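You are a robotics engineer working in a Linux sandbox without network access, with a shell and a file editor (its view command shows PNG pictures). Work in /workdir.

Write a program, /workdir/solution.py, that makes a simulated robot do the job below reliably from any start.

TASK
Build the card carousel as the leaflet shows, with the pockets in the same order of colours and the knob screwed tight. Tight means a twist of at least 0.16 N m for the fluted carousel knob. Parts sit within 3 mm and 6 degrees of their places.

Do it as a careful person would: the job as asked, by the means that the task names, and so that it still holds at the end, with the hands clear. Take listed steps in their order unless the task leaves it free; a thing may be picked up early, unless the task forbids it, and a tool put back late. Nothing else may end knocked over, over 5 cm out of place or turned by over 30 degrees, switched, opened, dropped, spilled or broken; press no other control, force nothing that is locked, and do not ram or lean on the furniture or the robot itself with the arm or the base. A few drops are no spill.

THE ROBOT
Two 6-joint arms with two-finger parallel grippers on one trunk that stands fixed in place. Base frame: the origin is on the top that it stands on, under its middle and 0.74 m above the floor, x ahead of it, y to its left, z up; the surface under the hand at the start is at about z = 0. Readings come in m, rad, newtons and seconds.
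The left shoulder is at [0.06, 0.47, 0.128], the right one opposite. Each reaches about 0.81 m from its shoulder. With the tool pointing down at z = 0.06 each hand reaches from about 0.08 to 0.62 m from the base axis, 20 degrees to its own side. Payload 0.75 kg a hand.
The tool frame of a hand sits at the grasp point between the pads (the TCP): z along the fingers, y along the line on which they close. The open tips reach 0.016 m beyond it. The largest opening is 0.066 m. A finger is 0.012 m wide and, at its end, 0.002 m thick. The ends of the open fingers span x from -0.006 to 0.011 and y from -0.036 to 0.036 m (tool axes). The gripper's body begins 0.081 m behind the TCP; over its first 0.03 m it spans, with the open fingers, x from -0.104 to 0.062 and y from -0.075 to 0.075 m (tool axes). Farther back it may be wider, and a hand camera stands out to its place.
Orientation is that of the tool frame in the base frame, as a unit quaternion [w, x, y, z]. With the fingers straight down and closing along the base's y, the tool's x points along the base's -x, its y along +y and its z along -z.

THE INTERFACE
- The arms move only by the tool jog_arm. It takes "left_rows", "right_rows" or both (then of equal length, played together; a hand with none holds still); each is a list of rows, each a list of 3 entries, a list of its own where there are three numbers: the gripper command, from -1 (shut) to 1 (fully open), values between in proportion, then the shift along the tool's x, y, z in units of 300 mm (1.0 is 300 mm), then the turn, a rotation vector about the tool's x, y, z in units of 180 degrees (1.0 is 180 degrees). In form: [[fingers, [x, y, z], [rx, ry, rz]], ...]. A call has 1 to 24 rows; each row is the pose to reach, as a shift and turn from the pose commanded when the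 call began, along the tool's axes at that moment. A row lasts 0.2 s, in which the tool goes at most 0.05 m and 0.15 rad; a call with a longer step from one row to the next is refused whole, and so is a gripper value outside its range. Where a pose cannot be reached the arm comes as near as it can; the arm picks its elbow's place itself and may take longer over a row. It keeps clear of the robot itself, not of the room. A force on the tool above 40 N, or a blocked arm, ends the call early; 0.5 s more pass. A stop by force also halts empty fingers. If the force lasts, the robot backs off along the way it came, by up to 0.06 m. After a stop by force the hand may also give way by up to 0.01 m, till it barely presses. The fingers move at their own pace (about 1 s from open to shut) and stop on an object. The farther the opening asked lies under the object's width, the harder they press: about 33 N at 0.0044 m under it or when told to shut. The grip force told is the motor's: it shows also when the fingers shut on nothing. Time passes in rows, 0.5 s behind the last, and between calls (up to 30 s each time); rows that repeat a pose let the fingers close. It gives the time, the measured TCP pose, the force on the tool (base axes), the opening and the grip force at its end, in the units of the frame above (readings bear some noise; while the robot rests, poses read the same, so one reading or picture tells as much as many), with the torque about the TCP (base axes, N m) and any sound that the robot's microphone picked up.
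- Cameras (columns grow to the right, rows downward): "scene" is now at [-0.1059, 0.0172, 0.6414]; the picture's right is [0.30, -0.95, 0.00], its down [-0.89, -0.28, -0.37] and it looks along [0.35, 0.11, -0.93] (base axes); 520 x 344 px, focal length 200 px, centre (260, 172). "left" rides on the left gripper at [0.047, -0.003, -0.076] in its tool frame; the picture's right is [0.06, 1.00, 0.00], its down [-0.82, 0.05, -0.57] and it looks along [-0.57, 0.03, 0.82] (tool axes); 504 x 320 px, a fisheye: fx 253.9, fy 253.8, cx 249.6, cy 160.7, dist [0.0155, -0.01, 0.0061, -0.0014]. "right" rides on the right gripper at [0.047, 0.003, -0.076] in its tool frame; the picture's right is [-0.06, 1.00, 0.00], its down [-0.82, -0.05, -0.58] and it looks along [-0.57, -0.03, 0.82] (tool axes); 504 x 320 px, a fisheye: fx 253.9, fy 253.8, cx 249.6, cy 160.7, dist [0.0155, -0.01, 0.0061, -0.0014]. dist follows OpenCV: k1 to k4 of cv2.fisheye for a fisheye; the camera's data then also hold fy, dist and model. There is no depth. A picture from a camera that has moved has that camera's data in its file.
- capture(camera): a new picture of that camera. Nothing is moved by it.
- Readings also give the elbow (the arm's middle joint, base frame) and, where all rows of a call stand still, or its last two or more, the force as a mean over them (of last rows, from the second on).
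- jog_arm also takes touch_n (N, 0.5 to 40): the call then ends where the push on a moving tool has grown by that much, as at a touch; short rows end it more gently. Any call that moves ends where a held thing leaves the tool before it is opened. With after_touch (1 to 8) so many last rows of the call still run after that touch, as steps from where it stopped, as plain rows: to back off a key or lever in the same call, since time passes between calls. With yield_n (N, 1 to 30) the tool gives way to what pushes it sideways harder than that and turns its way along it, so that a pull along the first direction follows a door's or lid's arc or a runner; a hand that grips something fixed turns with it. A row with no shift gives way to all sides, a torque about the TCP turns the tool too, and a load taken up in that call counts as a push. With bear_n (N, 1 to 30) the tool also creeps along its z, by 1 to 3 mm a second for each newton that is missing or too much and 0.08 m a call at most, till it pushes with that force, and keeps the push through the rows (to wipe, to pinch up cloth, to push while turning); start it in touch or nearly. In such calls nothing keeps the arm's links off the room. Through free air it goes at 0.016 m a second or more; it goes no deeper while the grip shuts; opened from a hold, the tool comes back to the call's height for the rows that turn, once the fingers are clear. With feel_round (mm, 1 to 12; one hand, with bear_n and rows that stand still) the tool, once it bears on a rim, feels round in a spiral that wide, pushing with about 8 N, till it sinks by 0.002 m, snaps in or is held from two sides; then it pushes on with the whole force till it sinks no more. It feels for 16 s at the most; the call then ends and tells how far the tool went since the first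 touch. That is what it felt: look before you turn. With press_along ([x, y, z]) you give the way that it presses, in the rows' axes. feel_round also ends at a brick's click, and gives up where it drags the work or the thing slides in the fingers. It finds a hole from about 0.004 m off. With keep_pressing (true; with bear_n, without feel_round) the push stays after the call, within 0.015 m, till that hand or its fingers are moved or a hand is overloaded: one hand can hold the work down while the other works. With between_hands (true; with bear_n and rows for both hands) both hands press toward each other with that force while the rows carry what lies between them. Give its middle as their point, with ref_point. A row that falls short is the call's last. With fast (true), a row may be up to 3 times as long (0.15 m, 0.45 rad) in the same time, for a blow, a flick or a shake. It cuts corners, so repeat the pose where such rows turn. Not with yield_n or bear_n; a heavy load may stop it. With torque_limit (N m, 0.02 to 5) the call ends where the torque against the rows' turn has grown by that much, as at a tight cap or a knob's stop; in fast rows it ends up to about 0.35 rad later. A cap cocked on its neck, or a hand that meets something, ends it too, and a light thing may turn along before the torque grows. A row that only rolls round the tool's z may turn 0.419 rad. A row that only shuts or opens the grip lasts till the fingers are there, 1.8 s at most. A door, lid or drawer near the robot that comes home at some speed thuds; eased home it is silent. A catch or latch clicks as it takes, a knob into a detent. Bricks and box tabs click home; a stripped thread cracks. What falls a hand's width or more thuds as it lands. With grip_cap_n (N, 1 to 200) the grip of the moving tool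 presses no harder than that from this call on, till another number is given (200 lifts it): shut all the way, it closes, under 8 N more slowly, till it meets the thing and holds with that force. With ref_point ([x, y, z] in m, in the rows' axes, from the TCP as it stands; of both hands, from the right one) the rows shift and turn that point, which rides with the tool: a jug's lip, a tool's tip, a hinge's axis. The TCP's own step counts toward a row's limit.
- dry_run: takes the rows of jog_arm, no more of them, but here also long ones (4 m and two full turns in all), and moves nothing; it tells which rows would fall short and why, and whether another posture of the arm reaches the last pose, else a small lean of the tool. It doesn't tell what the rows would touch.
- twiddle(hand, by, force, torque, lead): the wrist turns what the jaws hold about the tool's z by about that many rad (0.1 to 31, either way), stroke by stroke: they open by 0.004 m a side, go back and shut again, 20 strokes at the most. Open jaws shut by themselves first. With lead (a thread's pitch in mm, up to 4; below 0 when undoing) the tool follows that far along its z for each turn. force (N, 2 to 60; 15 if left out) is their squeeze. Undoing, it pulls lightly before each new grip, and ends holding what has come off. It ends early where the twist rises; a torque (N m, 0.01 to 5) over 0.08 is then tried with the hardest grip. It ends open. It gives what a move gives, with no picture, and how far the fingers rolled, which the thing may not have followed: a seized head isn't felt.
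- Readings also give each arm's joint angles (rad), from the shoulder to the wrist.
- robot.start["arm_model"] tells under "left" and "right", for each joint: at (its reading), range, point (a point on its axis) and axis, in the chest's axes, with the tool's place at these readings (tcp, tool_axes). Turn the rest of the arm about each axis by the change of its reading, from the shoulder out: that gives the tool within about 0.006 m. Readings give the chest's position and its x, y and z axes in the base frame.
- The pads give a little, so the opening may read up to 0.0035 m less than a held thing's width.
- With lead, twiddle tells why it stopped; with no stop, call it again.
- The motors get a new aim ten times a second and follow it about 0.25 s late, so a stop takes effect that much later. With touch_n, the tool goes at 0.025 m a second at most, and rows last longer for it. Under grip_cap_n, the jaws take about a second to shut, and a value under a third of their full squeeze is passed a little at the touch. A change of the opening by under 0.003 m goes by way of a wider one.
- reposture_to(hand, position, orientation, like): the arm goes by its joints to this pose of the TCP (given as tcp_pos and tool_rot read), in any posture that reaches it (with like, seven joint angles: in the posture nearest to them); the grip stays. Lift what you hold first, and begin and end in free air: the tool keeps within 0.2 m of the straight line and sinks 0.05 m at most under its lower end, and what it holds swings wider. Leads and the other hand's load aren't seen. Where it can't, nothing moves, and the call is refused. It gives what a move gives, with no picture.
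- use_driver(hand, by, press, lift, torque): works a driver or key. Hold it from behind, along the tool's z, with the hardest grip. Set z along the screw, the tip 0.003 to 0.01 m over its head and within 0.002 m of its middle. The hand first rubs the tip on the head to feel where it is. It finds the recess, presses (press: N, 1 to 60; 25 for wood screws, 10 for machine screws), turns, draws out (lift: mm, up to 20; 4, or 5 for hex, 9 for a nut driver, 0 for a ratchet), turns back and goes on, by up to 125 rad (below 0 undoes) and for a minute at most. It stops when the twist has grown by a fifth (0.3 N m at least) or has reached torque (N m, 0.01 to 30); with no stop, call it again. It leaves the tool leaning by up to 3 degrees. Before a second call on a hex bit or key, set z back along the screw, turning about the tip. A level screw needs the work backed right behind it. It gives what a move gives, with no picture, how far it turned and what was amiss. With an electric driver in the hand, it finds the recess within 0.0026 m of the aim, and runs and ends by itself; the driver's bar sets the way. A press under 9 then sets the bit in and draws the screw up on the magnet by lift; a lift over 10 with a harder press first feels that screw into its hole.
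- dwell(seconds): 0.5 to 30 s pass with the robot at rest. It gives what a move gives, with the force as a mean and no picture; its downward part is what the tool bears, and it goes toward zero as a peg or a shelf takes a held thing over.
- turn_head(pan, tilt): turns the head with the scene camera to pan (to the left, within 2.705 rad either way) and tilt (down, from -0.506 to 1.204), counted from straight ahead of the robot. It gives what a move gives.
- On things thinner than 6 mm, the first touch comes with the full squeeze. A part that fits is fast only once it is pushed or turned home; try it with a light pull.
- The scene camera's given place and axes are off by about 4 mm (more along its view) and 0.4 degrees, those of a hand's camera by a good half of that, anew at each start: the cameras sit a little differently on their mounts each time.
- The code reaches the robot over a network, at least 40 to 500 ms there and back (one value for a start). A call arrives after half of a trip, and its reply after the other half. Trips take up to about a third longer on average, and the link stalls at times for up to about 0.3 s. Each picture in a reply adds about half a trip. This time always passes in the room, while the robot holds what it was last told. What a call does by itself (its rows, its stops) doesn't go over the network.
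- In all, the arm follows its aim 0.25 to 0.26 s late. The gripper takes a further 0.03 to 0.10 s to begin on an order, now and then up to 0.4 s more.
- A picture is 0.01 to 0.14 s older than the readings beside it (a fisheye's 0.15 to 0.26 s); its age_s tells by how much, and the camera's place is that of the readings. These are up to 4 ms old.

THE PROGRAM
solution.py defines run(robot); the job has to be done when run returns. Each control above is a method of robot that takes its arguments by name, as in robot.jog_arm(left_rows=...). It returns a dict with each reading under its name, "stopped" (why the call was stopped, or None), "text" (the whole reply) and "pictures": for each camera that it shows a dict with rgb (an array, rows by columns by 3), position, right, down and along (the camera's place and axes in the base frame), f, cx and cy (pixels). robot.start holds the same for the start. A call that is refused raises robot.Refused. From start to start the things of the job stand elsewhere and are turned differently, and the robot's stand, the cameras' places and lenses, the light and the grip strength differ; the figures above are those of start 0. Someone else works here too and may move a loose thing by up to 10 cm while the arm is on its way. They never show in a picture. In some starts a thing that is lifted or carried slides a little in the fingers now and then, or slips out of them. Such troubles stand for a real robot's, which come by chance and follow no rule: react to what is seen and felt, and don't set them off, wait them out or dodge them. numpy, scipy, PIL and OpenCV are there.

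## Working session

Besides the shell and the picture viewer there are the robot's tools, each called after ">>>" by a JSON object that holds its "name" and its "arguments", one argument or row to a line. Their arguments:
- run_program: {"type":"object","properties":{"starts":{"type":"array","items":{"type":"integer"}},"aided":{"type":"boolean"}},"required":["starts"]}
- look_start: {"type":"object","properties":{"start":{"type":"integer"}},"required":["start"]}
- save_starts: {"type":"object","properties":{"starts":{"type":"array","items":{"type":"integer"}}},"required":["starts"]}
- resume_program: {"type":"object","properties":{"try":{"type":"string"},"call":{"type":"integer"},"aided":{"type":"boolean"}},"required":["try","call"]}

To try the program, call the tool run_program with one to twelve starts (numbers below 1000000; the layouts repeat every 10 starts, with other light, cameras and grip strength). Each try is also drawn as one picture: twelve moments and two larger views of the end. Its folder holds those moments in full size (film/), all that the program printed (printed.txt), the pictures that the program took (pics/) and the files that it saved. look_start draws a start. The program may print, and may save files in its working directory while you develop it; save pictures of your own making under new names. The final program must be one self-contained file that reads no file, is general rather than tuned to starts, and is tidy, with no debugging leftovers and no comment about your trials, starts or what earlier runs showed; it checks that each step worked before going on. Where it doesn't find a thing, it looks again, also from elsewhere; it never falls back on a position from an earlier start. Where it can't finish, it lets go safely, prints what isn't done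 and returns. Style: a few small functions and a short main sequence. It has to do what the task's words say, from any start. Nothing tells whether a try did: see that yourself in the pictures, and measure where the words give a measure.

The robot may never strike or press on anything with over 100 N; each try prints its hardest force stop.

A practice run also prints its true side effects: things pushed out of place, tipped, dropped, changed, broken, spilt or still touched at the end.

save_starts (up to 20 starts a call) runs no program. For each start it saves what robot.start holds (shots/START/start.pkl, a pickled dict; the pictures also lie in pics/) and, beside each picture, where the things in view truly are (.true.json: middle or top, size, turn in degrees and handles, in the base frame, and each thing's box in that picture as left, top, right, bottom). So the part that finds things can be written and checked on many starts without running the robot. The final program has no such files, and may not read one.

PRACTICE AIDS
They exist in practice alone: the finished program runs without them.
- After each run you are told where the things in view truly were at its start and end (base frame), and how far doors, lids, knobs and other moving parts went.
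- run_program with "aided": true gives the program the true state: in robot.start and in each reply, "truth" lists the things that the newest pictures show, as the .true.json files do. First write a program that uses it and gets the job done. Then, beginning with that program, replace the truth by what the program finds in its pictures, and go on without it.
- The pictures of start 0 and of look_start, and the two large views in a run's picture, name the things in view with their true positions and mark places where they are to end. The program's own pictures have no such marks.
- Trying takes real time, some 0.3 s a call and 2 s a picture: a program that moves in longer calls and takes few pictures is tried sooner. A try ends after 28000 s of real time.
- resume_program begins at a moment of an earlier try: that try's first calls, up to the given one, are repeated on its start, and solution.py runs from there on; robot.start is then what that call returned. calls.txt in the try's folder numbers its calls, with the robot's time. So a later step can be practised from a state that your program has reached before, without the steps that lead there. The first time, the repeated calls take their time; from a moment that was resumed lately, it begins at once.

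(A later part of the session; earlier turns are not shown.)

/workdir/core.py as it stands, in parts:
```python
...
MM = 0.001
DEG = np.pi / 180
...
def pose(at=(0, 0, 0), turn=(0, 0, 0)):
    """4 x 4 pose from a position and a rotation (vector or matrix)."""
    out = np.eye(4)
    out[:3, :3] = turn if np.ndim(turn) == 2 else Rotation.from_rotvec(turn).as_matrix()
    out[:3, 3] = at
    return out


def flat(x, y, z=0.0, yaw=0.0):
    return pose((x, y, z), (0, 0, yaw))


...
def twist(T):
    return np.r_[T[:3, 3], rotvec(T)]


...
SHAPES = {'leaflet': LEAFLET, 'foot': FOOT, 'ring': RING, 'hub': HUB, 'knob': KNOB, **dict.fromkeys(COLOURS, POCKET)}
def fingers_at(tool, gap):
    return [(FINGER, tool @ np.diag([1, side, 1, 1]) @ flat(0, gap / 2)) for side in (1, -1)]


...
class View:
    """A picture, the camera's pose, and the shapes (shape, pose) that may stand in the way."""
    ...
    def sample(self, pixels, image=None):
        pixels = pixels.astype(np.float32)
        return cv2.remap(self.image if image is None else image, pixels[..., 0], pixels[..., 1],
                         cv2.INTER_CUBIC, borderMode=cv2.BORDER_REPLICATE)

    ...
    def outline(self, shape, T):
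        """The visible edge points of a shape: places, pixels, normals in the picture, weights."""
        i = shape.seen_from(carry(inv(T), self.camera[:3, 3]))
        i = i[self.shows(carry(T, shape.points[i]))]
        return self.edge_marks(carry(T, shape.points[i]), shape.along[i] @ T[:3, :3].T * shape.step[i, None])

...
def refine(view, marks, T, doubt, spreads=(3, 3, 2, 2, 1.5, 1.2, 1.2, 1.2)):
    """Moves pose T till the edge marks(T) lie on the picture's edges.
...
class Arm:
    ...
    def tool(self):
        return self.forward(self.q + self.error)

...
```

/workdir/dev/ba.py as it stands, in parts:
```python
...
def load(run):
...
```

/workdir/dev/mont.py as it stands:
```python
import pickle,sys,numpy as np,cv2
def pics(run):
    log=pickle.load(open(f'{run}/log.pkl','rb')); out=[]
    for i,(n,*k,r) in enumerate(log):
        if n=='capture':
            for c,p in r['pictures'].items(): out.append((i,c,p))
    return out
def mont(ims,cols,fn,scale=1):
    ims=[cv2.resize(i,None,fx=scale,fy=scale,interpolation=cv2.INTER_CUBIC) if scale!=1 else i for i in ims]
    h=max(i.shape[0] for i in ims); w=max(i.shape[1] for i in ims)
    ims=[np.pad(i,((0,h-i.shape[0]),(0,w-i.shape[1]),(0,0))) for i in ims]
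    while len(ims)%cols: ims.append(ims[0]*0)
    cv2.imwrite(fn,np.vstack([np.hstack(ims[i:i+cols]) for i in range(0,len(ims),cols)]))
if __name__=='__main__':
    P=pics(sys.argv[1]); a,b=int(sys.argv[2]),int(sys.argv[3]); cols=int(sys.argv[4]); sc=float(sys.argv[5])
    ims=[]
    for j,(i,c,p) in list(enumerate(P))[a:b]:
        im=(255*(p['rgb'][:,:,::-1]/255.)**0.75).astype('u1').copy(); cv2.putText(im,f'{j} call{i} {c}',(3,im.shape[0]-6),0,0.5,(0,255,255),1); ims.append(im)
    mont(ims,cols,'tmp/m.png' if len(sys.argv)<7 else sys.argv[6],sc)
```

```bash
cd /workdir; cat dev/hooks.py dev/dev_solution.py dev/calls.py dev/show.py
```

```text
"""dev wrapper: logs calls, state snapshots, records fits with overlays"""
import sys,pickle,traceback,time,copy,numpy as np,cv2
from devlib import Logged
BENCH=[]
def snap():
    if not BENCH: return None
    b=BENCH[-1]
    return copy.deepcopy(dict(bench={k:v for k,v in vars(b).items() if k not in('robot','arms','body')},
        arms=[{k:v for k,v in vars(a).items() if k not in('robot','reply')} for a in getattr(b,'arms',[])]))
def restore(core,robot,run,call):
    """state just before call+1 was sent"""
    S=pickle.load(open(run+'/states.pkl','rb'))[call+1]; L=pickle.load(open(run+'/log.pkl','rb'))
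    robot.start={**L[0][2],**robot.start}
    b=core.Bench(robot); vars(b).update(S['bench'])
    for a,s in zip(b.arms,S['arms']): vars(a).update(s)
    return b
def wrap_run(core,robot,entry=None,out='.'):
    np.set_printoptions(precision=1,suppress=True,linewidth=200)
    states=[None]
    robot=Logged(robot,lambda:states.append(snap())); fits=[]; fit0=core.fit; init0=core.Bench.__init__
    def init(self,r): BENCH.append(self); init0(self,r)
    def fit(view,shape,T,doubt,*a,**k):
        out=fit0(view,shape,T,doubt,*a,**k)
        if 'dist' in view.lens:
            idx=[i for i,(n,kk,r) in enumerate(robot.log) if n=='capture' and any(p is view.lens for p in r['pictures'].values())]
            nm=lambda s:([n for n,v in vars(core).items() if v is s and n.isupper()]+['ALL'])[0]
            fits.append(dict(call=idx[-1] if idx else 0,shape=nm(shape),prior=T,doubt=doubt,args=(a,k),T=out[0],share=out[1],camera=view.camera,
                 screens=[(nm(s),P) for s,P in view.screens],pixels=view.outline(shape,out[0])[1]))
        return out
    core.fit=fit; core.Bench.__init__=init
    try: (entry or core.run)(robot)
    except Exception: print(traceback.format_exc()[-1500:])
    finally:
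        core.fit=fit0; core.Bench.__init__=init0
        if out=='.': robot.save(); pickle.dump(fits,open('fits.pkl','wb'))
        pickle.dump(states+[snap()],open(out+'/states.pkl','wb'))
class Replay:
    def __init__(s,run,upto=10**9):
        s.L=pickle.load(open(run+'/log.pkl','rb'))[:upto+1]; s.start=s.L[0][2]; s.i=0; s.Refused=KeyError
    def __getattr__(s,n):
        def f(**k):
            s.i+=1; assert s.L[s.i][0]==n,(s.i,n); return s.L[s.i][2]
        return f
import sys; sys.path[:0]=['/workdir/dev','/workdir']
import core,hooks
def run(robot): hooks.wrap_run(core,robot)
"""calls.py RUN a b side"""
import pickle,numpy as np,sys
L=pickle.load(open(sys.argv[1]+'/log.pkl','rb')); a,b=int(sys.argv[2]),int(sys.argv[3]); want=sys.argv[4:] or ['knob','foot']
for i,(n,k,r) in list(enumerate(L))[a:b]:
    if n=='capture':
        tr=r.get('truth',[]); tr=tr if isinstance(tr,list) else tr['things']
        print(i,'cap',k['camera'],[(t['name'].split()[0][:3]+t['name'][-4:],t['centre'],t['yaw'],t['tilt']) for t in tr if any(w in t['name'] for w in want)])
    elif n!='start':
        s='left' if 'left_rows' in k or k.get('hand')=='left' else 'right'
        print(i,n[:3],s[0],len(k.get(s+'_rows',[])),r['t'],'roll',r[s+'_joint angles'][-1],r[s+'_tcp_pos'],'gap',r[s+'_finger_gap'],r[s+'_gripper_force'],'F',r[s+'_wrist_force'],'T',r[s+'_torque'][2],[l[:90] for l in r['text'].split('\n') if not l.startswith(('left_','right_','right j','left j','chest','head','t:'))] or '')
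"""show.py RUN a b cols scale [crop x0,y0,x1,y1] : pictures a..b (index among pictures) with fit overlays"""
import sys,pickle,numpy as np,cv2; sys.path.insert(0,'/workdir/dev')
from mont import mont,pics
run=sys.argv[1]; P=pics(run); F=pickle.load(open(run+'/fits.pkl','rb'))
sel=[int(x) for x in sys.argv[2].split(',')] if ',' in sys.argv[2] else range(*map(int,sys.argv[2].split(':')))
cols=int(sys.argv[3]); s=float(sys.argv[4]); crop=[int(x) for x in sys.argv[5].split(',')] if len(sys.argv)>5 else None
ims=[]
for j in sel:
    if j>=len(P): break
    i,c,p=P[j]; im=cv2.resize((255*(p['rgb'][:,:,::-1]/255.)**.75).astype('u1'),None,fx=s,fy=s,interpolation=cv2.INTER_CUBIC); txt=f'{j} c{i}'
    for k,f in enumerate([f for f in F if f['call']==i]):
        if len(sys.argv)<=6:
            for q in f['pixels']: cv2.circle(im,tuple(((q+.5)*s-.5).round().astype(int).tolist()),0,[(0,255,0),(255,0,255),(0,255,255)][k%3],-1)
        txt+=f" {f['shape'][:4]} {f['share']:.2f}"
    if crop and c!='scene': im=np.ascontiguousarray(im[int(crop[1]*s):int(crop[3]*s),int(crop[0]*s):int(crop[2]*s)])
    elif crop: im=cv2.resize(im,(int((crop[2]-crop[0])*s),int((crop[3]-crop[1])*s)))
    cv2.putText(im,txt,(3,im.shape[0]-6),0,0.45,(0,255,255),1); ims.append(im)
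mont(ims,cols,'/workdir/tmp/m.png'); print(len(P),'pictures')
```

```bash
cd /workdir; ls runs | tail -12; python dev/show.py runs/020_start19 39,40,41,42,43,49,50,51,52,53,54,55 4 0.9; cat runs/020_start19/printed.txt | head -120
```

```text
012_start13
013_start10
014_start10
015_start10
016_start10
017_start10
018_start10
019_start10
020_start11
020_start13
020_start15
020_start19
102 pictures
gap 0.0095 [ 0.1  0.   0.6  1.5 -2.4 -0.4]
TROUBLE 23 the right arm fell short: stopped in row 9 (right hand): the held thing left the tool; the commanded pose is now the measured one
gap 0.0095 [ 0.5 -0.2 -0.3 -2.9 -0.4 -2.3]
TROUBLE 41 the foot has slid in the fingers
gap 0.0095 [ 0.2 -0.3  0.  -1.6  0.1 -0.3]
== ring 67
gap 0.0304 [ 0.4 -0.1 -0.1  1.4 -1.4 -0.5]
lined up [0.2 0.  3.8] [0.1 0.2 0.1] [ 4.6 -0.2 19.2]
lags [-1.8 -1.6 -1.6 -1.4 -1.9 -1.2  1.8]
seated [-0.1 -0.8  2.3  4.3  5.   3.8]
left 0.95 [-0.4 -1.3  2.8 -5.3 -2.3 -0.1]
carousel 6 0.98
== hub 106
gap 0.0235 [-0.5 -0.1  0.5  0.9  1.7  1.1]
lined up [-0.5 -1.4  2.3] [ 0.  -0.  -0.2] [ 2.7 -0.1 65.5]
lined up [0.2 0.1 2.7] [-0.  -0.1 -0.1] [ 2.7 -0.1 65.5]
lags [ 0.1 -1.3 -1.4 -1.2 -0.9  1.4  2.3]
seated [ 0.3  0.2  2.3 -5.3  1.1  4.3]
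left 0.64 [ 0.2  0.2  2.5 -7.1  2.9 -3.5]
carousel 6 0.92
== green 156
gap 0.0334 [ 0.4  0.1 -0.6 -2.3 -2.4  1.6]
lined up [0.2 0.4 2.9] [-0.  -0.5 -0.2] [ 4.6 -0.3 31.2]
lags [-0.4 -0.   7.9]
seated? the green has slid in the fingers
left 0.77 [  0.3  -0.6  -0.6  -6.9 -18.9  -8.9]
carousel 6 0.9
== blue 185
gap 0.0334 [-0.1 -0.1 -1.2  3.4 -0.2  2.3]
lined up [-1.6  0.4  5. ] [0.1 0.4 2.6] [ 7.4  0.1 33.4]
lined up [-2.5 -0.4  5.5] [ 0.1 -0.1  3. ] [ 8.8  0.1 33.5]
lined up [ 0.6 -0.2  5.6] [-0.  -0.6  2.8] [ 8.1  0.1 33.3]
lags [4.3 5.7 4.4]
seated? the blue has slid in the fingers
left 0.78 [-1.8 -0.1  0.6 -9.  18.1 18.3]
carousel 6 0.88
== yellow 237
gap 0.0334 [-0.3 -0.3  0.9 -0.4  2.1 -3.2]
lined up [-0.4 -0.6  3.7] [ 0.1  0.  -0.1] [ 3.   0.1 29.6]
lined up [-0.1  0.1  3.8] [-0.  -0.1 -0.2] [ 2.9  0.1 29.6]
lags [0.2 0.4 4.9]
seated [-0.  -0.1  4.3 -0.3 36.  -4.6]
left 0.77 [ 1.2  1.   4.4 21.3  9.1 -4.4]
carousel 6 0.85
== red 274
TROUBLE 280 the red is not where it was
carousel 6 0.88
== red 283
gap 0.0334 [ 0.  -0.6 -1.  -3.9  0.4  0.7]
lined up [ 0.  -0.4  5.2] [-0.2 -0.2  0.3] [ 3.9  0.1 30.7]
lags [-0.5 -0.5 -0.2]
seated [-1.1 -0.2  0.3 -3.7  1.8 15.8]
left 0.77 [ 0.   0.2  0.1  5.4 -3.5  1.9]
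carousel 6 0.89
== knob 324
gap 0.0307 [ 0.  -0.3 -0.2 -0.7 -1.6  1.7]
lined up [-0.5  0.1  3.6] [0.4 0.1 0.1] [ 1.8  0.1 28.9]
lags [5.3 6.7]
seated [ 0.5  0.4 12.5 -3.3 31.1 -1.6]
left 0.24 [ 0.1 -0.3  7.7  0.9  0.7 -0. ]
== tight 354
TROUBLE 363 the grip on the knob failed
carousel 6 0.86
== tight 369
TROUBLE 384 the grip on the knob failed
carousel 6 0.86
== tight 390
TROUBLE 403 the grip on the knob failed
```

View /workdir/tmp/m.png

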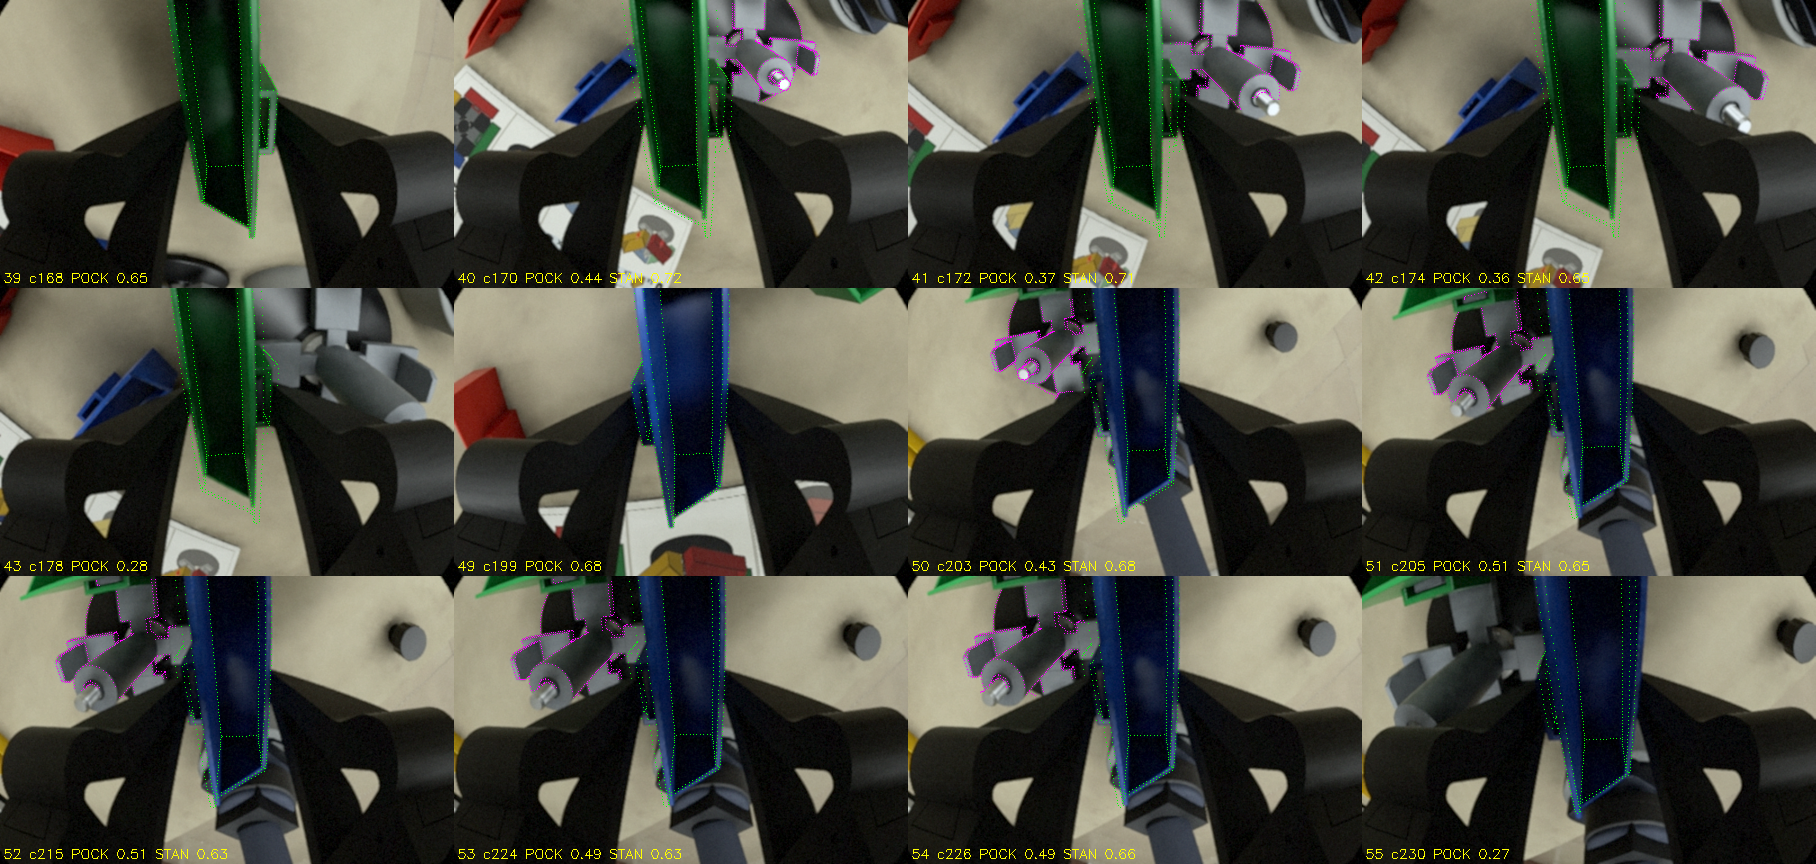

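```bash
cd /workdir; python dev/calls.py runs/020_start19 166 182 green | cut -c1-200; python dev/calls.py runs/020_start19 197 234 blue | grep cap | cut -c1-200; python dev/calls.py runs/020_start19 250 274 yellow | cut -c1-200;  python dev/calls.py runs/020_start19 334 356 knob | cut -c1-200
```

```text
166 jog r 3 382.3 roll 0.016 [0.0521, -0.2892, 0.0312] gap 0.0334 16.2 F [-0.3, -2.6, 0.9] T -0.01 
167 jog r 5 384.2 roll 0.019 [0.0515, -0.2875, 0.051] gap 0.0334 16.1 F [-1.3, 7.3, -2.1] T -0.01 
168 cap right [('grecket', [0.055, -0.289, 0.045], 90.0, 0)]
169 jog r 24 390.6 roll 0.524 [0.1735, -0.0708, 0.1563] gap 0.0334 16.0 F [-1.7, -3.6, -3.5] T -0.04 
170 cap right [('grecket', [0.172, -0.071, 0.138], 43.0, 2)]
171 jog r 5 394.3 roll 0.483 [0.178, -0.0722, 0.1219] gap 0.0334 16.2 F [1.9, 5.9, 1.0] T 0.01 
172 cap right [('grecket', [0.176, -0.073, 0.103], 43.0, 2)]
173 jog r 4 397.1 roll 0.489 [0.1772, -0.0719, 0.1064] gap 0.0334 15.5 F [2.1, 7.2, 2.4] T 0.05 
174 cap right [('grecket', [0.175, -0.073, 0.088], 43.0, 2)]
175 jog r 5 400.0 roll 0.489 [0.1776, -0.0717, 0.098] gap 0.0334 15.7 F [-0.4, -0.9, -3.0] T 0.02 
176 jog r 5 402.0 roll 0.483 [0.1774, -0.0718, 0.0834] gap 0.0334 16.0 F [-1.0, -4.9, -3.4] T -0.04 
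177 jog r 5 404.0 roll 0.482 [0.179, -0.0701, 0.0797] gap 0.0334 15.8 F [-1.7, -3.6, 5.1] T 0.04 
178 cap right [('grecket', [0.177, -0.071, 0.063], 44.0, 2)]
179 jog r 3 406.4 roll 0.482 [0.1789, -0.07, 0.0797] gap 0.0454 0.1 F [-0.2, -3.6, 2.5] T 0.06 
180 jog r 5 408.3 roll 0.487 [0.1791, -0.0692, 0.1112] gap 0.0454 0.1 F [0.3, 3.6, 0.7] T 0.02 
181 cap right [('grecket', [0.176, -0.071, 0.063], 44.0, 1)]
199 cap right [('blucket', [0.252, -0.113, 0.046], 168.0, 0)]
203 cap right [('blucket', [0.087, -0.068, 0.14], -45.0, 2)]
205 cap right [('blucket', [0.091, -0.071, 0.108], -46.0, 2)]
215 cap right [('blucket', [0.089, -0.069, 0.096], -46.0, 3)]
224 cap right [('blucket', [0.089, -0.068, 0.097], -45.0, 3)]
226 cap right [('blucket', [0.087, -0.066, 0.097], -46.0, 3)]
230 cap right [('blucket', [0.087, -0.067, 0.076], -50.0, 7)]
233 cap right [('blucket', [0.09, -0.068, 0.063], -48.0, 1)]
250 jog l 24 558.5 roll -0.201 [0.1781, 0.2425, 0.2099] gap 0.0334 16.1 F [3.3, -4.5, 1.8] T 0.07 
251 jog l 24 564.3 roll -0.911 [0.0999, 0.0186, 0.1989] gap 0.0334 16.4 F [1.3, -11.1, 5.2] T 0.07 
252 jog l 5 566.1 roll -0.911 [0.1001, 0.0166, 0.1507] gap 0.0334 16.4 F [-0.6, 0.3, -1.8] T 0.0 
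253 cap left [('yelcket', [0.1, 0.02, 0.147], -141.0, 1)]
254 jog l 5 570.1 roll -0.902 [0.0986, 0.0134, 0.1155] gap 0.0334 16.0 F [1.5, -1.6, -1.3] T -0.05 
255 cap left [('yelcket', [0.098, 0.016, 0.112], -140.0, 1)]
256 jog l 4 572.9 roll -0.902 [0.0977, 0.0129, 0.1019] gap 0.0334 16.0 F [0.4, -10.2, 1.2] T 0.0 
257 cap left [('yelcket', [0.098, 0.016, 0.099], -140.0, 1)]
258 jog l 2 575.3 roll -0.902 [0.0977, 0.013, 0.1018] gap 0.0334 15.8 F [0.1, 1.4, -3.4] T -0.03 
259 jog l 2 576.6 roll -0.902 [0.0977, 0.0131, 0.1019] gap 0.0334 15.5 F [1.5, -7.3, 0.3] T -0.03 
260 jog l 2 577.9 roll -0.902 [0.0976, 0.0132, 0.1019] gap 0.0334 15.9 F [0.7, -5.9, -0.3] T -0.02 
261 jog l 2 579.3 roll -0.902 [0.0975, 0.0134, 0.1018] gap 0.0334 15.4 F [0.9, -7.0, 0.1] T -0.04 
262 cap left [('yelcket', [0.097, 0.016, 0.099], -141.0, 1)]
263 jog l 4 582.1 roll -0.897 [0.0971, 0.0148, 0.094] gap 0.0334 16.2 F [-0.1, 2.7, -1.7] T -0.03 
264 jog l 5 584.0 roll -0.897 [0.0972, 0.0149, 0.0792] gap 0.0334 15.8 F [-0.2, 9.2, -4.9] T 0.03 
265 jog l 5 585.9 roll -0.899 [0.0973, 0.0141, 0.0711] gap 0.0334 16.3 F [0.5, -5.7, 6.3] T 0.01 
266 cap left [('yelcket', [0.098, 0.017, 0.068], -141.0, 4)]
267 jog l 3 588.5 roll -0.899 [0.0973, 0.0135, 0.0708] gap 0.0454 0.0 F [1.1, -5.5, 1.9] T -0.04 
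268 jog l 5 590.3 roll -0.899 [0.0977, 0.0131, 0.1013] gap 0.0454 0.0 F [-0.1, -3.2, -0.5] T -0.07 
269 cap left [('yelcket', [0.098, 0.017, 0.068], -140.0, 3)]
270 jog l 24 597.2 roll -0.62 [0.1946, 0.2527, 0.2269] gap 0.0454 0.0 F [-1.5, 0.9, -8.2] T -0.03 
271 jog l 24 602.9 roll 0.01 [0.3168, 0.4758, 0.2599] gap 0.0454 0.0 F [-8.7, 0.1, -9.4] T -0.04 
272 jog l 1 604.0 roll 0.01 [0.3169, 0.4762, 0.2601] gap 0.0454 0.1 F [2.3, -1.3, 1.3] T 0.02 
273 cap scene [('yelcket', [0.098, 0.017, 0.068], -140.0, 3)]
334 jog r 3 756.2 roll 1.005 [-0.0159, -0.1802, 0.0278] gap 0.0307 22.0 F [0.0, -2.5, -0.1] T 0.01 
335 jog r 4 757.9 roll 1.004 [-0.0167, -0.1788, 0.0485] gap 0.0307 22.0 F [-2.3, 0.0, -1.9] T 0.01 
336 cap right [('fluknob', [-0.016, -0.177, 0.034], -38.0, 0)]
337 jog r 24 764.4 roll 0.086 [0.0793, -0.2141, 0.2096] gap 0.0307 22.3 F [-0.2, 3.5, -2.7] T -0.03 
338 jog r 16 768.5 roll -0.094 [0.1304, -0.0303, 0.2055] gap 0.0307 22.4 F [-2.6, -8.9, -3.4] T 0.0 
339 cap right [('fluknob', [0.131, -0.028, 0.186], 3.0, 2)]
340 jog r 5 772.5 roll -0.096 [0.1359, -0.029, 0.1631] gap 0.0307 21.8 F [0.9, 4.6, -0.2] T 0.01 
341 cap right [('fluknob', [0.136, -0.027, 0.145], 2.0, 2)]
342 jog r 4 775.2 roll -0.099 [0.1344, -0.0306, 0.1475] gap 0.0307 22.0 F [0.8, 4.1, 0.6] T -0.01 
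343 jog r 2 776.5 roll -0.101 [0.1346, -0.0306, 0.1476] gap 0.0307 21.7 F [-1.1, 0.3, -0.4] T -0.06 
344 jog r 2 777.8 roll -0.101 [0.1347, -0.0305, 0.1477] gap 0.0307 21.9 F [0.1, 1.4, -0.1] T -0.02 
345 jog r 2 779.1 roll -0.101 [0.1348, -0.0304, 0.1479] gap 0.0307 22.1 F [-1.7, -6.1, -3.4] T -0.06 
346 cap right [('fluknob', [0.135, -0.029, 0.13], 3.0, 2)]
347 jog r 5 782.1 roll -0.091 [0.1358, -0.0292, 0.1451] gap 0.0307 22.3 F [2.3, 10.3, 10.3] T 0.06 
348 jog r 4 783.8 roll -0.096 [0.1358, -0.0292, 0.145] gap 0.0307 21.8 F [0.1, -0.4, 4.7] T -0.05 
349 cap right [('fluknob', [0.136, -0.028, 0.127], 2.0, 2)]
350 jog r 7 787.1 roll 1.895 [0.1409, -0.0304, 0.1451] gap 0.0307 22.1 F [3.4, 3.9, 8.3] T 0.11 
351 jog r 3 788.8 roll 1.902 [0.1371, -0.0295, 0.145] gap 0.0426 0.1 F [1.3, 2.9, 4.7] T 0.07 
352 jog r 5 790.7 roll 1.904 [0.1369, -0.0287, 0.1761] gap 0.0426 0.2 F [1.1, 4.8, 1.0] T -0.02 
353 cap right [('fluknob', [0.182, -0.032, 0.028], 104.0, 8)]
354 jog r 3 793.2 roll 1.904 [0.1371, -0.0289, 0.176] gap 0.0456 0.1 F [2.0, 4.7, 1.6] T -0.04 
355 jog r 13 796.8 roll -2.595 [0.1371, -0.0294, 0.1768] gap 0.0456 0.1 F [0.3, -0.1, -0.4] T -0.01 
```

```bash
cd /workdir; python dev/show.py runs/020_start19 61,62,63,64,65,66,67,84,85,86,87,88,89,90 5 1.2 100,0,400,300
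```

```text
102 pictures
```

View /workdir/tmp/m.png

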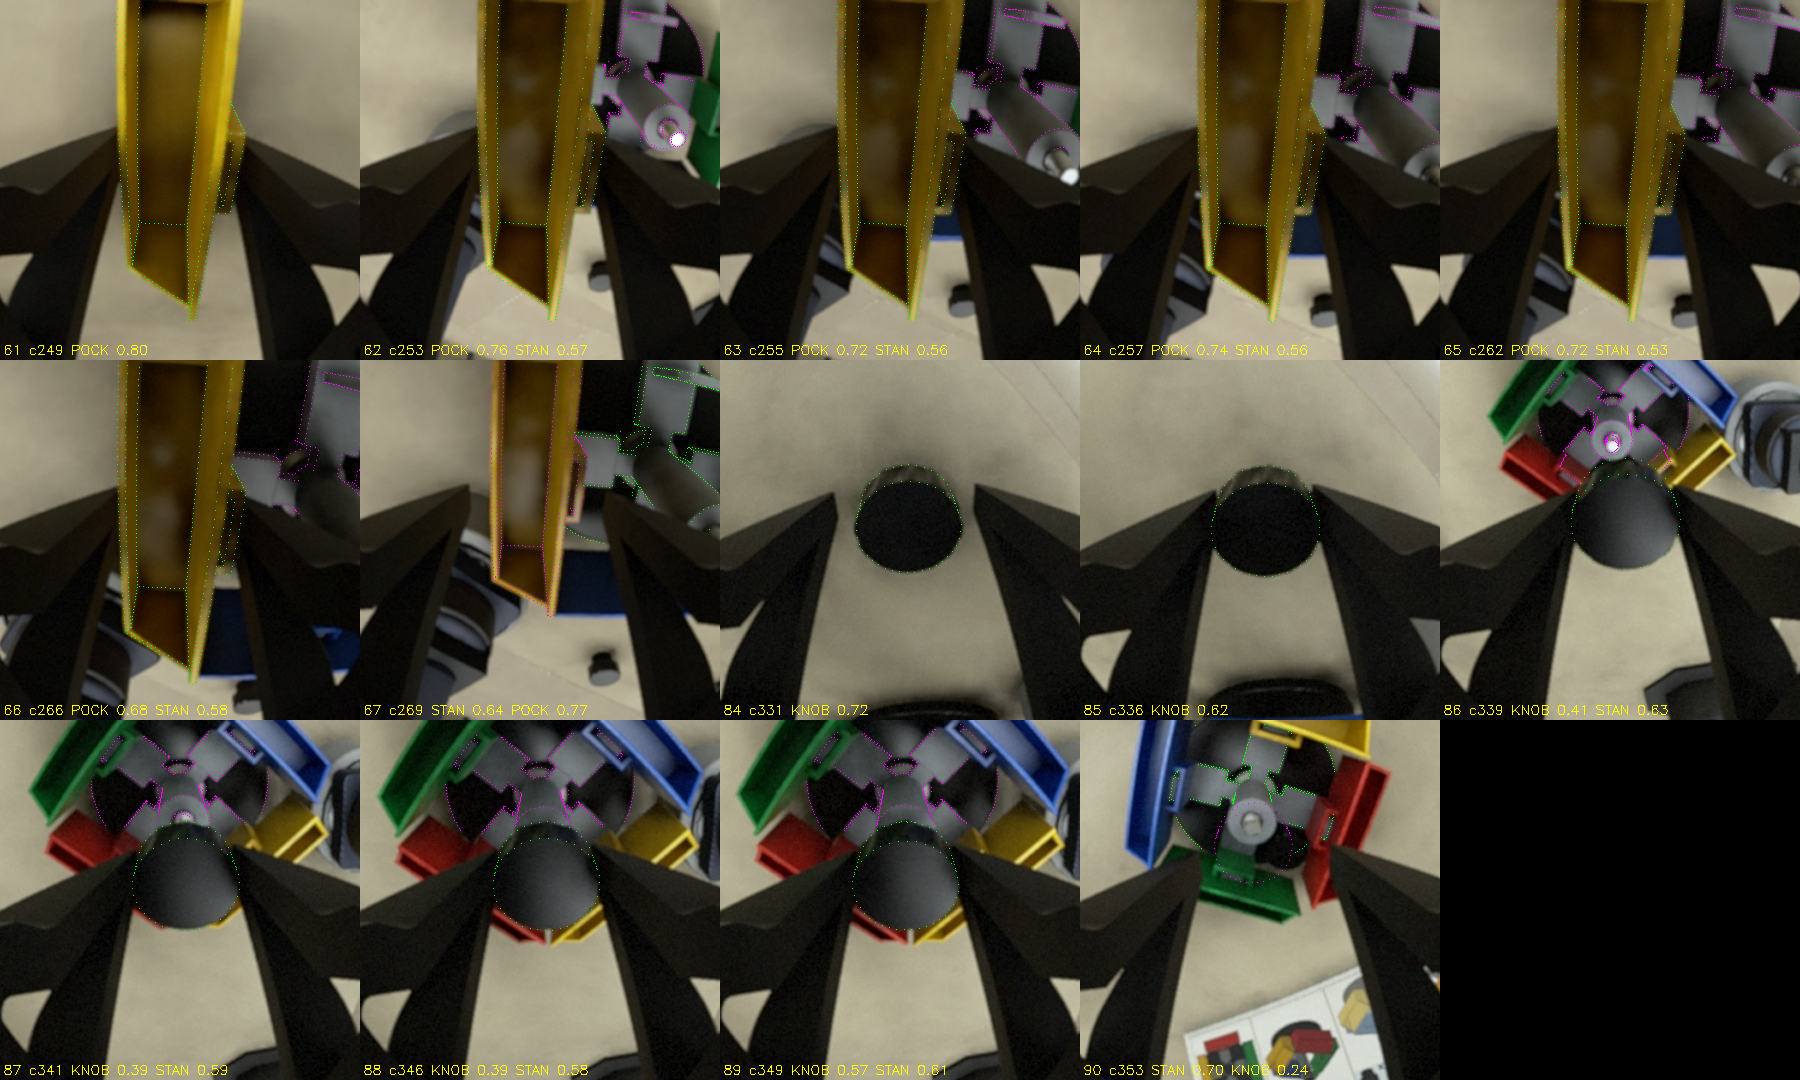

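```bash
cd /workdir
cat tmp/t_plan.py; python - <<'E'
import json,glob
for s in range(10):
    f=glob.glob(f'shots/{s}/pics/*scene.true.json')[0]; t=json.load(open(f)); t=t if isinstance(t,list) else t['things']
    print(s,[(x['name'].split()[0][:5]+x['name'][-4:],x['centre'][:2],x['yaw']) for x in t])
E
tail -30 runs/020_start19/printed.txt | cut -c1-300; ls runs/020_start19 runs/020_start19/film
```

```text
import sys,pickle,json; sys.path[:0]=['.','dev']
from core import *
np.set_printoptions(precision=3,suppress=True,linewidth=200)
class R: pass
for i in range(10):
    r=R(); r.start=pickle.load(open(f'shots/{i}/start.pkl','rb')); b=Bench(r)
    tr={}
    for j in range(i,40,10):
        for t in json.load(open(f'shots/{j}/pics/000_scene.true.json'))['things']:
            for n in SHAPES:
                if n in t['name']: tr[n]=t
    for n,t in tr.items(): b.places[n]=flat(*t['centre'][:2],0,(t['yaw']+(180 if n in COLOURS else 0))*DEG)
    line=[]
    for n in ('foot','ring','hub','green','blue','yellow','red','knob'):
        arm=b.nearest_arm(n); sh=SHAPES[n]; op=GRIPS[sh][2]*MM
        rs=[(clearance(hand_at(b.places[n]@grasp(sh,a*DEG),op),b.things(n)),arm.reserve(b.places[n]@grasp(sh,a*DEG))) for a in range(0,360,180 if sh is POCKET else 30)]
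        c=sorted([c for c,q in rs if q>0.05])[::-1]
        if n=='knob': line.append(str(b.places[n][:2,3]))
        if n!='foot': P=b.places.pop(n)
        else: P=b.places[n]
        line.append(f"{n[:2]}:{arm.side[0]} d{norm(arm.shoulder[:2]-P[:2,3])*1000:.0f} c{c[0]*1000:.0f}/{c[-1]*1000:.0f}" if c else n+' NONE')
    print(i,b.places['foot'][:2,3],*line)
0 [('caroufoot', [0.239, -0.035], -19.0), ('whitering', [0.168, -0.173], 40.0), ('grey hub', [0.053, 0.266], 79.0), ('redcket', [0.066, -0.099], 84.0), ('yellocket', [0.196, 0.356], -125.0), ('bluecket', [0.204, 0.102], 163.0), ('greencket', [0.17, -0.274], 120.0), ('fluteknob', [0.048, -0.229], 28.0), ('leaflflet', [0.46, 0.045], -87.0)]
1 [('caroufoot', [0.122, 0.093], 92.0), ('whitering', [0.157, 0.222], -164.0), ('grey hub', [0.214, -0.126], 9.0), ('redcket', [0.247, 0.214], -101.0), ('yellocket', [0.242, -0.281], 43.0), ('bluecket', [0.06, -0.167], 40.0), ('greencket', [0.196, 0.341], 168.0), ('fluteknob', [0.095, 0.223], 138.0)]
2 [('caroufoot', [0.164, -0.053], -43.0), ('whitering', [0.29, -0.251], -36.0), ('grey hub', [0.063, 0.257], 176.0), ('redcket', [0.078, -0.238], 122.0), ('yellocket', [0.261, 0.379], 161.0), ('bluecket', [0.151, 0.124], 130.0), ('greencket', [0.134, -0.345], -165.0), ('fluteknob', [-0.017, -0.253], 155.0), ('leaflflet', [0.48, -0.005], -99.0)]
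3 [('caroufoot', [0.186, 0.058], -10.0), ('whitering', [0.204, -0.337], -40.0), ('grey hub', [0.064, 0.304], -61.0), ('redcket', [0.202, -0.136], 105.0), ('yellocket', [0.191, 0.298], -92.0), ('bluecket', [0.348, 0.278], -90.0), ('greencket', [0.057, -0.328], -167.0), ('fluteknob', [0.05, -0.117], -1.0)]
4 [('caroufoot', [0.145, -0.052], 87.0), ('whitering', [0.314, 0.082], -176.0), ('grey hub', [0.111, 0.271], 161.0), ('redcket', [0.308, -0.099], -103.0), ('yellocket', [0.211, 0.089], 25.0), ('bluecket', [0.36, 0.32], -72.0), ('greencket', [0.097, -0.25], -97.0), ('fluteknob', [0.009, -0.302], -68.0), ('leaflflet', [0.487, -0.009], -101.0)]
5 [('caroufoot', [0.21, 0.004], -179.0), ('whitering', [0.242, -0.209], 31.0), ('grey hub', [0.006, 0.154], 143.0), ('redcket', [0.098, -0.263], -155.0), ('yellocket', [0.232, 0.374], -24.0), ('bluecket', [0.176, 0.174], -107.0), ('greencket', [0.155, -0.139], 146.0), ('fluteknob', [0.036, -0.096], -9.0)]
6 [('caroufoot', [0.129, 0.009], -87.0), ('whitering', [-0.011, -0.168], -157.0), ('grey hub', [0.032, 0.243], 37.0), ('redcket', [0.138, -0.152], -77.0), ('yellocket', [0.315, 0.365], 93.0), ('bluecket', [0.203, 0.296], 91.0), ('greencket', [0.212, -0.28], 149.0), ('fluteknob', [0.028, -0.26], 39.0), ('leaflflet', [0.407, 0.011], -83.0)]
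7 [('caroufoot', [0.193, -0.016], -26.0), ('whitering', [0.08, -0.296], -155.0), ('grey hub', [0.072, 0.272], 53.0), ('redcket', [0.029, -0.132], -29.0), ('yellocket', [0.261, 0.291], -34.0), ('bluecket', [0.267, 0.174], -60.0), ('greencket', [0.262, -0.344], -168.0), ('fluteknob', [0.188, -0.204], 7.0), ('leaflflet', [0.446, -0.046], -95.0)]
8 [('caroufoot', [0.15, -0.042], 70.0), ('whitering', [-0.056, 0.24], 49.0), ('grey hub', [0.216, -0.272], -15.0), ('redcket', [0.205, 0.177], -170.0), ('yellocket', [0.076, -0.315], -106.0), ('bluecket', [-0.006, -0.24], -80.0), ('greencket', [0.278, 0.325], 94.0), ('fluteknob', [0.011, 0.162], -154.0)]
9 [('caroufoot', [0.106, -0.137], 173.0), ('whitering', [0.178, -0.342], -123.0), ('grey hub', [0.203, 0.11], 54.0), ('redcket', [0.25, -0.256], -18.0), ('yellocket', [0.284, 0.291], -6.0), ('bluecket', [0.252, -0.112], 168.0), ('greencket', [0.056, -0.291], 90.0), ('fluteknob', [-0.016, -0.178], -38.0), ('leaflflet', [0.454, -0.096], -94.0)]
lined up [-0.4 -0.6  3.7] [ 0.1  0.  -0.1] [ 3.   0.1 29.6]
lined up [-0.1  0.1  3.8] [-0.  -0.1 -0.2] [ 2.9  0.1 29.6]
lags [0.2 0.4 4.9]
seated [-0.  -0.1  4.3 -0.3 36.  -4.6]
left 0.77 [ 1.2  1.   4.4 21.3  9.1 -4.4]
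carousel 6 0.85
== red 274
TROUBLE 280 the red is not where it was
carousel 6 0.88
== red 283
gap 0.0334 [ 0.  -0.6 -1.  -3.9  0.4  0.7]
lined up [ 0.  -0.4  5.2] [-0.2 -0.2  0.3] [ 3.9  0.1 30.7]
lags [-0.5 -0.5 -0.2]
seated [-1.1 -0.2  0.3 -3.7  1.8 15.8]
left 0.77 [ 0.   0.2  0.1  5.4 -3.5  1.9]
carousel 6 0.89
== knob 324
gap 0.0307 [ 0.  -0.3 -0.2 -0.7 -1.6  1.7]
lined up [-0.5  0.1  3.6] [0.4 0.1 0.1] [ 1.8  0.1 28.9]
lags [5.3 6.7]
seated [ 0.5  0.4 12.5 -3.3 31.1 -1.6]
left 0.24 [ 0.1 -0.3  7.7  0.9  0.7 -0. ]
== tight 354
TROUBLE 363 the grip on the knob failed
carousel 6 0.86
== tight 369
TROUBLE 384 the grip on the knob failed
carousel 6 0.86
== tight 390
TROUBLE 403 the grip on the knob failed
runs/020_start19:
calls.txt
film
film.png
fits.pkl
log.pkl
pics
printed.txt
solution.py
states.pkl

runs/020_start19/film:
00_0s.png
01_43s.png
02_96s.png
03_133s.png
04_189s.png
05_256s.png
06_394s.png
07_517s.png
08_604s.png
09_706s.png
10_827s.png
11_926s.png
```

```bash
cd /workdir; python - <<'E'
import cv2,glob,numpy as np
ims=[cv2.imread(glob.glob(f'shots/{s}/pics/*scene.png')[0]) for s in range(10)]
ims+= [np.zeros_like(ims[0])]*2
cv2.imwrite('tmp/m.png',np.vstack([np.hstack(ims[i:i+4]) for i in (0,4,8)]))
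E
```

```text
(no output)
```

View /workdir/tmp/m.png

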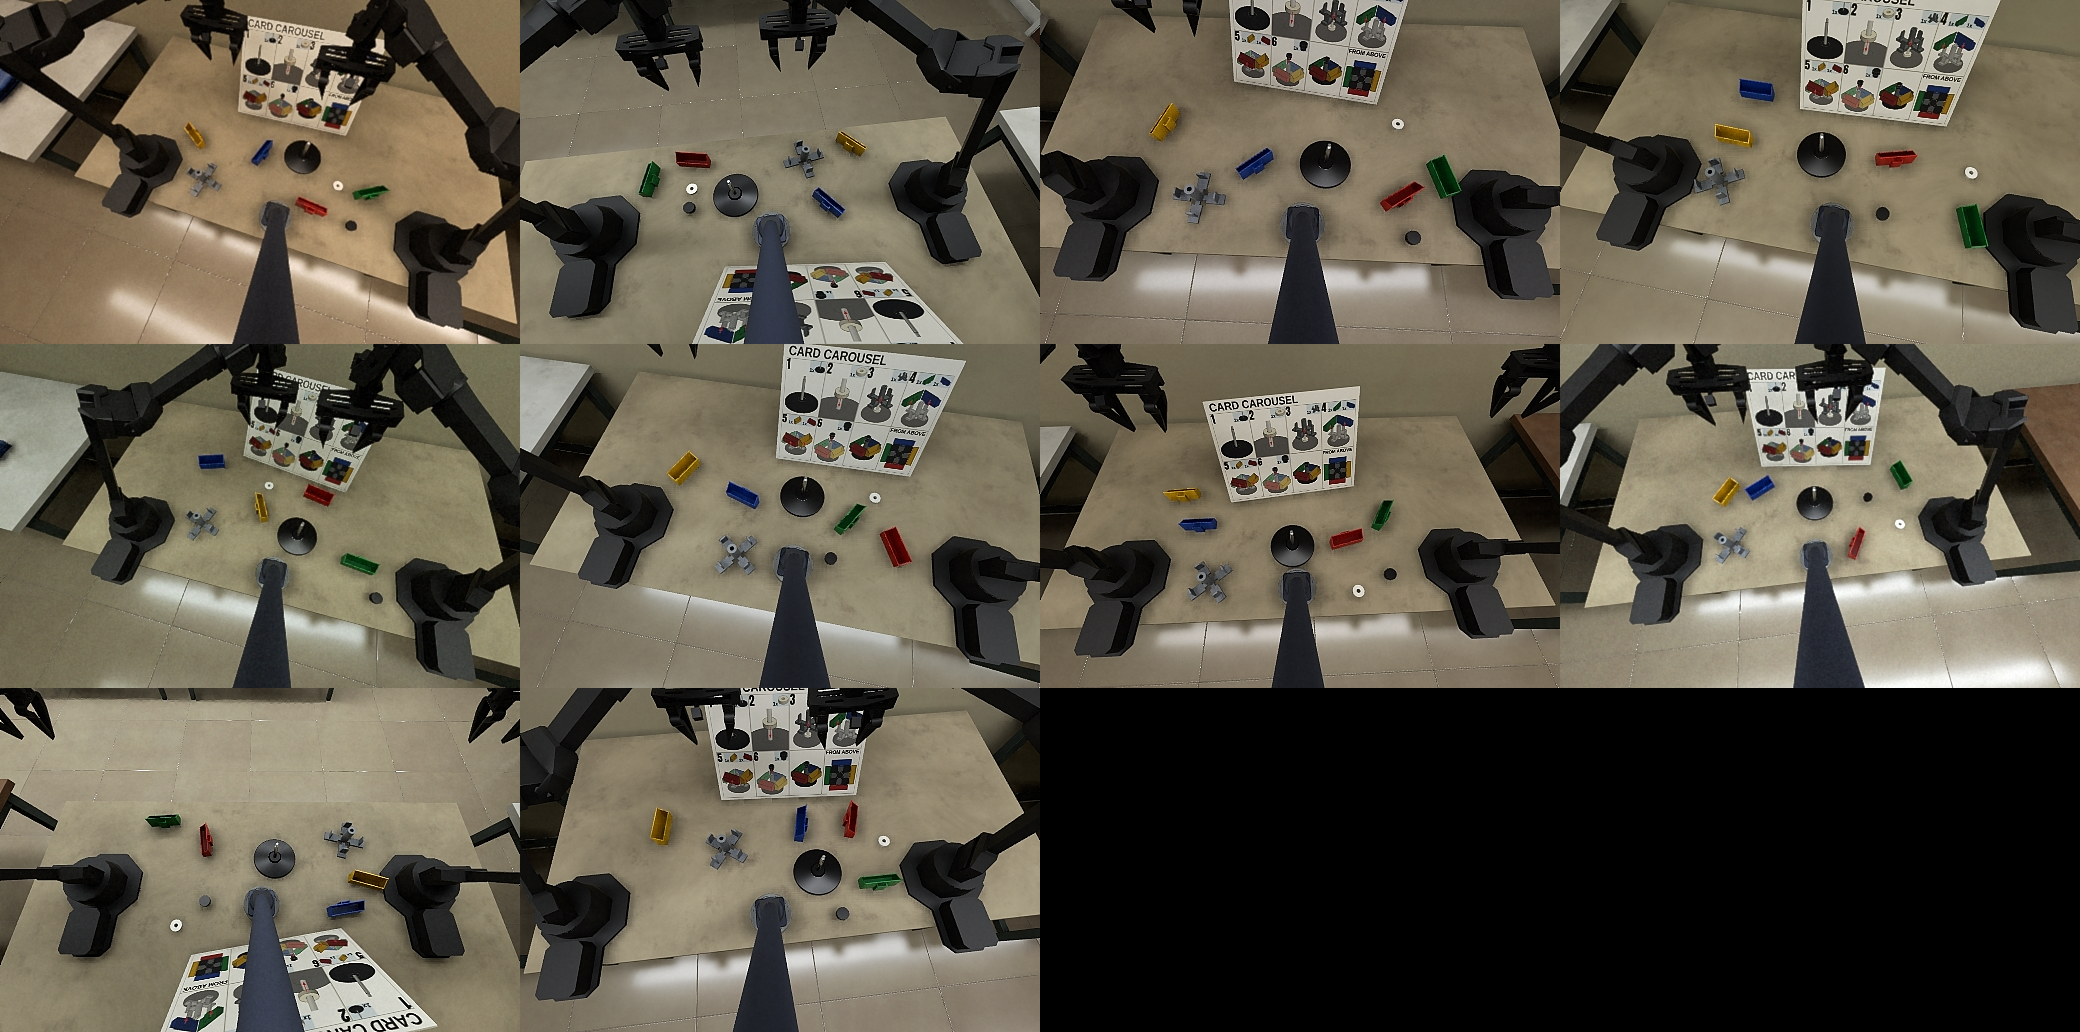

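```bash
cd /workdir; cp -r src tmp/src_020; cat > tmp/t_hold.py <<'E'
import sys,pickle; sys.path[:0]=['.','dev']
from core import *
import core
np.set_printoptions(precision=1,suppress=True,linewidth=200)
PADS=flat(0.0036,0,0.012)
def fit_held(view,shape,pads,hold):
    moves=[pose((0,0,s*MM),(0,a*DEG,0)) for s in np.arange(-3,16,1.) for a in ((-8,-4,0,4,8) if shape.symmetry else (0,))]
    doubt=np.diag(np.square([0.7*MM,0.7*MM,1*MM,1*DEG,2*DEG,1.5*DEG]))
    def score(T):
        points,pixels,normals,weight=view.outline(shape,T@hold)
        slope=norm(sum(view.sample(pixels[None],s)[0]*normals[:,k,None] for k,s in enumerate(view.slopes)),axis=-1)
        return np.sqrt(slope.clip(max=25))@weight/weight.sum()
    starts=sorted((pads@m for m in moves),key=score)[-3:]+[pads]
    out=[refine(view,lambda P:view.outline(shape,P@hold),S,doubt,(2,2,1.5,1.2,1.2,1.2)) for S in starts]
    return max(out,key=lambda f:f[1]),out
for run in sys.argv[1:]:
    L=pickle.load(open(run+'/log.pkl','rb')); S=pickle.load(open(run+'/states.pkl','rb')); F=pickle.load(open(run+'/fits.pkl','rb'))
    first=None;last=None
    for i,(n,k,r) in enumerate(L):
        if n!='capture' or k['camera']=='scene': continue
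        side=k['camera']; a=S[i]['arms'][side=='right']
        if not a['holds']: first=None; continue
        f=[f for f in F if f['call']==i]
        if not f: continue
        f=f[0]; tool=f['camera']@inv(a['mount']); shape=SHAPES[a['holds']]
        view=View(r['pictures'][side],f['camera']); view.screens=fingers_at(tool,a['gap'])
        anchor=a['hold'] if first is None else first
        import time; t0=time.time()
        (P,share,_),allf=fit_held(view,shape,tool@PADS,inv(PADS)@anchor)
        hold=inv(tool)@P@inv(PADS)@anchor
        tr=r.get('truth',[]); tr=tr if isinstance(tr,list) else tr['things']; tr=[t for t in tr if a['holds'] in t['name']]
        dz=(r[side+'_tcp_pos'][2]-tr[0]['centre'][2])*1000 if tr else np.nan
        if first is None: first=hold; dz0=dz; print()
        print(run[-2:],i,a['holds'],'new %.2f'%share,twist(inv(tool@PADS)@P)*[1e3,1e3,1e3,57,57,57],'old %.2f'%f['share'],twist(inv(PADS)@inv(tool)@f['T']@inv(anchor)@PADS)*[1e3,1e3,1e3,57,57,57],'true slide %.0f'%(dz-dz0),np.array([o[1] for o in allf])*10,'%.1fs'%(time.time()-t0))
E
python tmp/t_hold.py runs/020_start19 | cut -c1-175
```

```text
Traceback (most recent call last):
  File "/workdir/tmp/t_hold.py", line 32, in <module>
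    dz=(r[side+'_tcp_pos'][2]-tr[0]['centre'][2])*1000 if tr else np.nan
        ~^^^^^^^^^^^^^^^^^
KeyError: 'right_tcp_pos'
```

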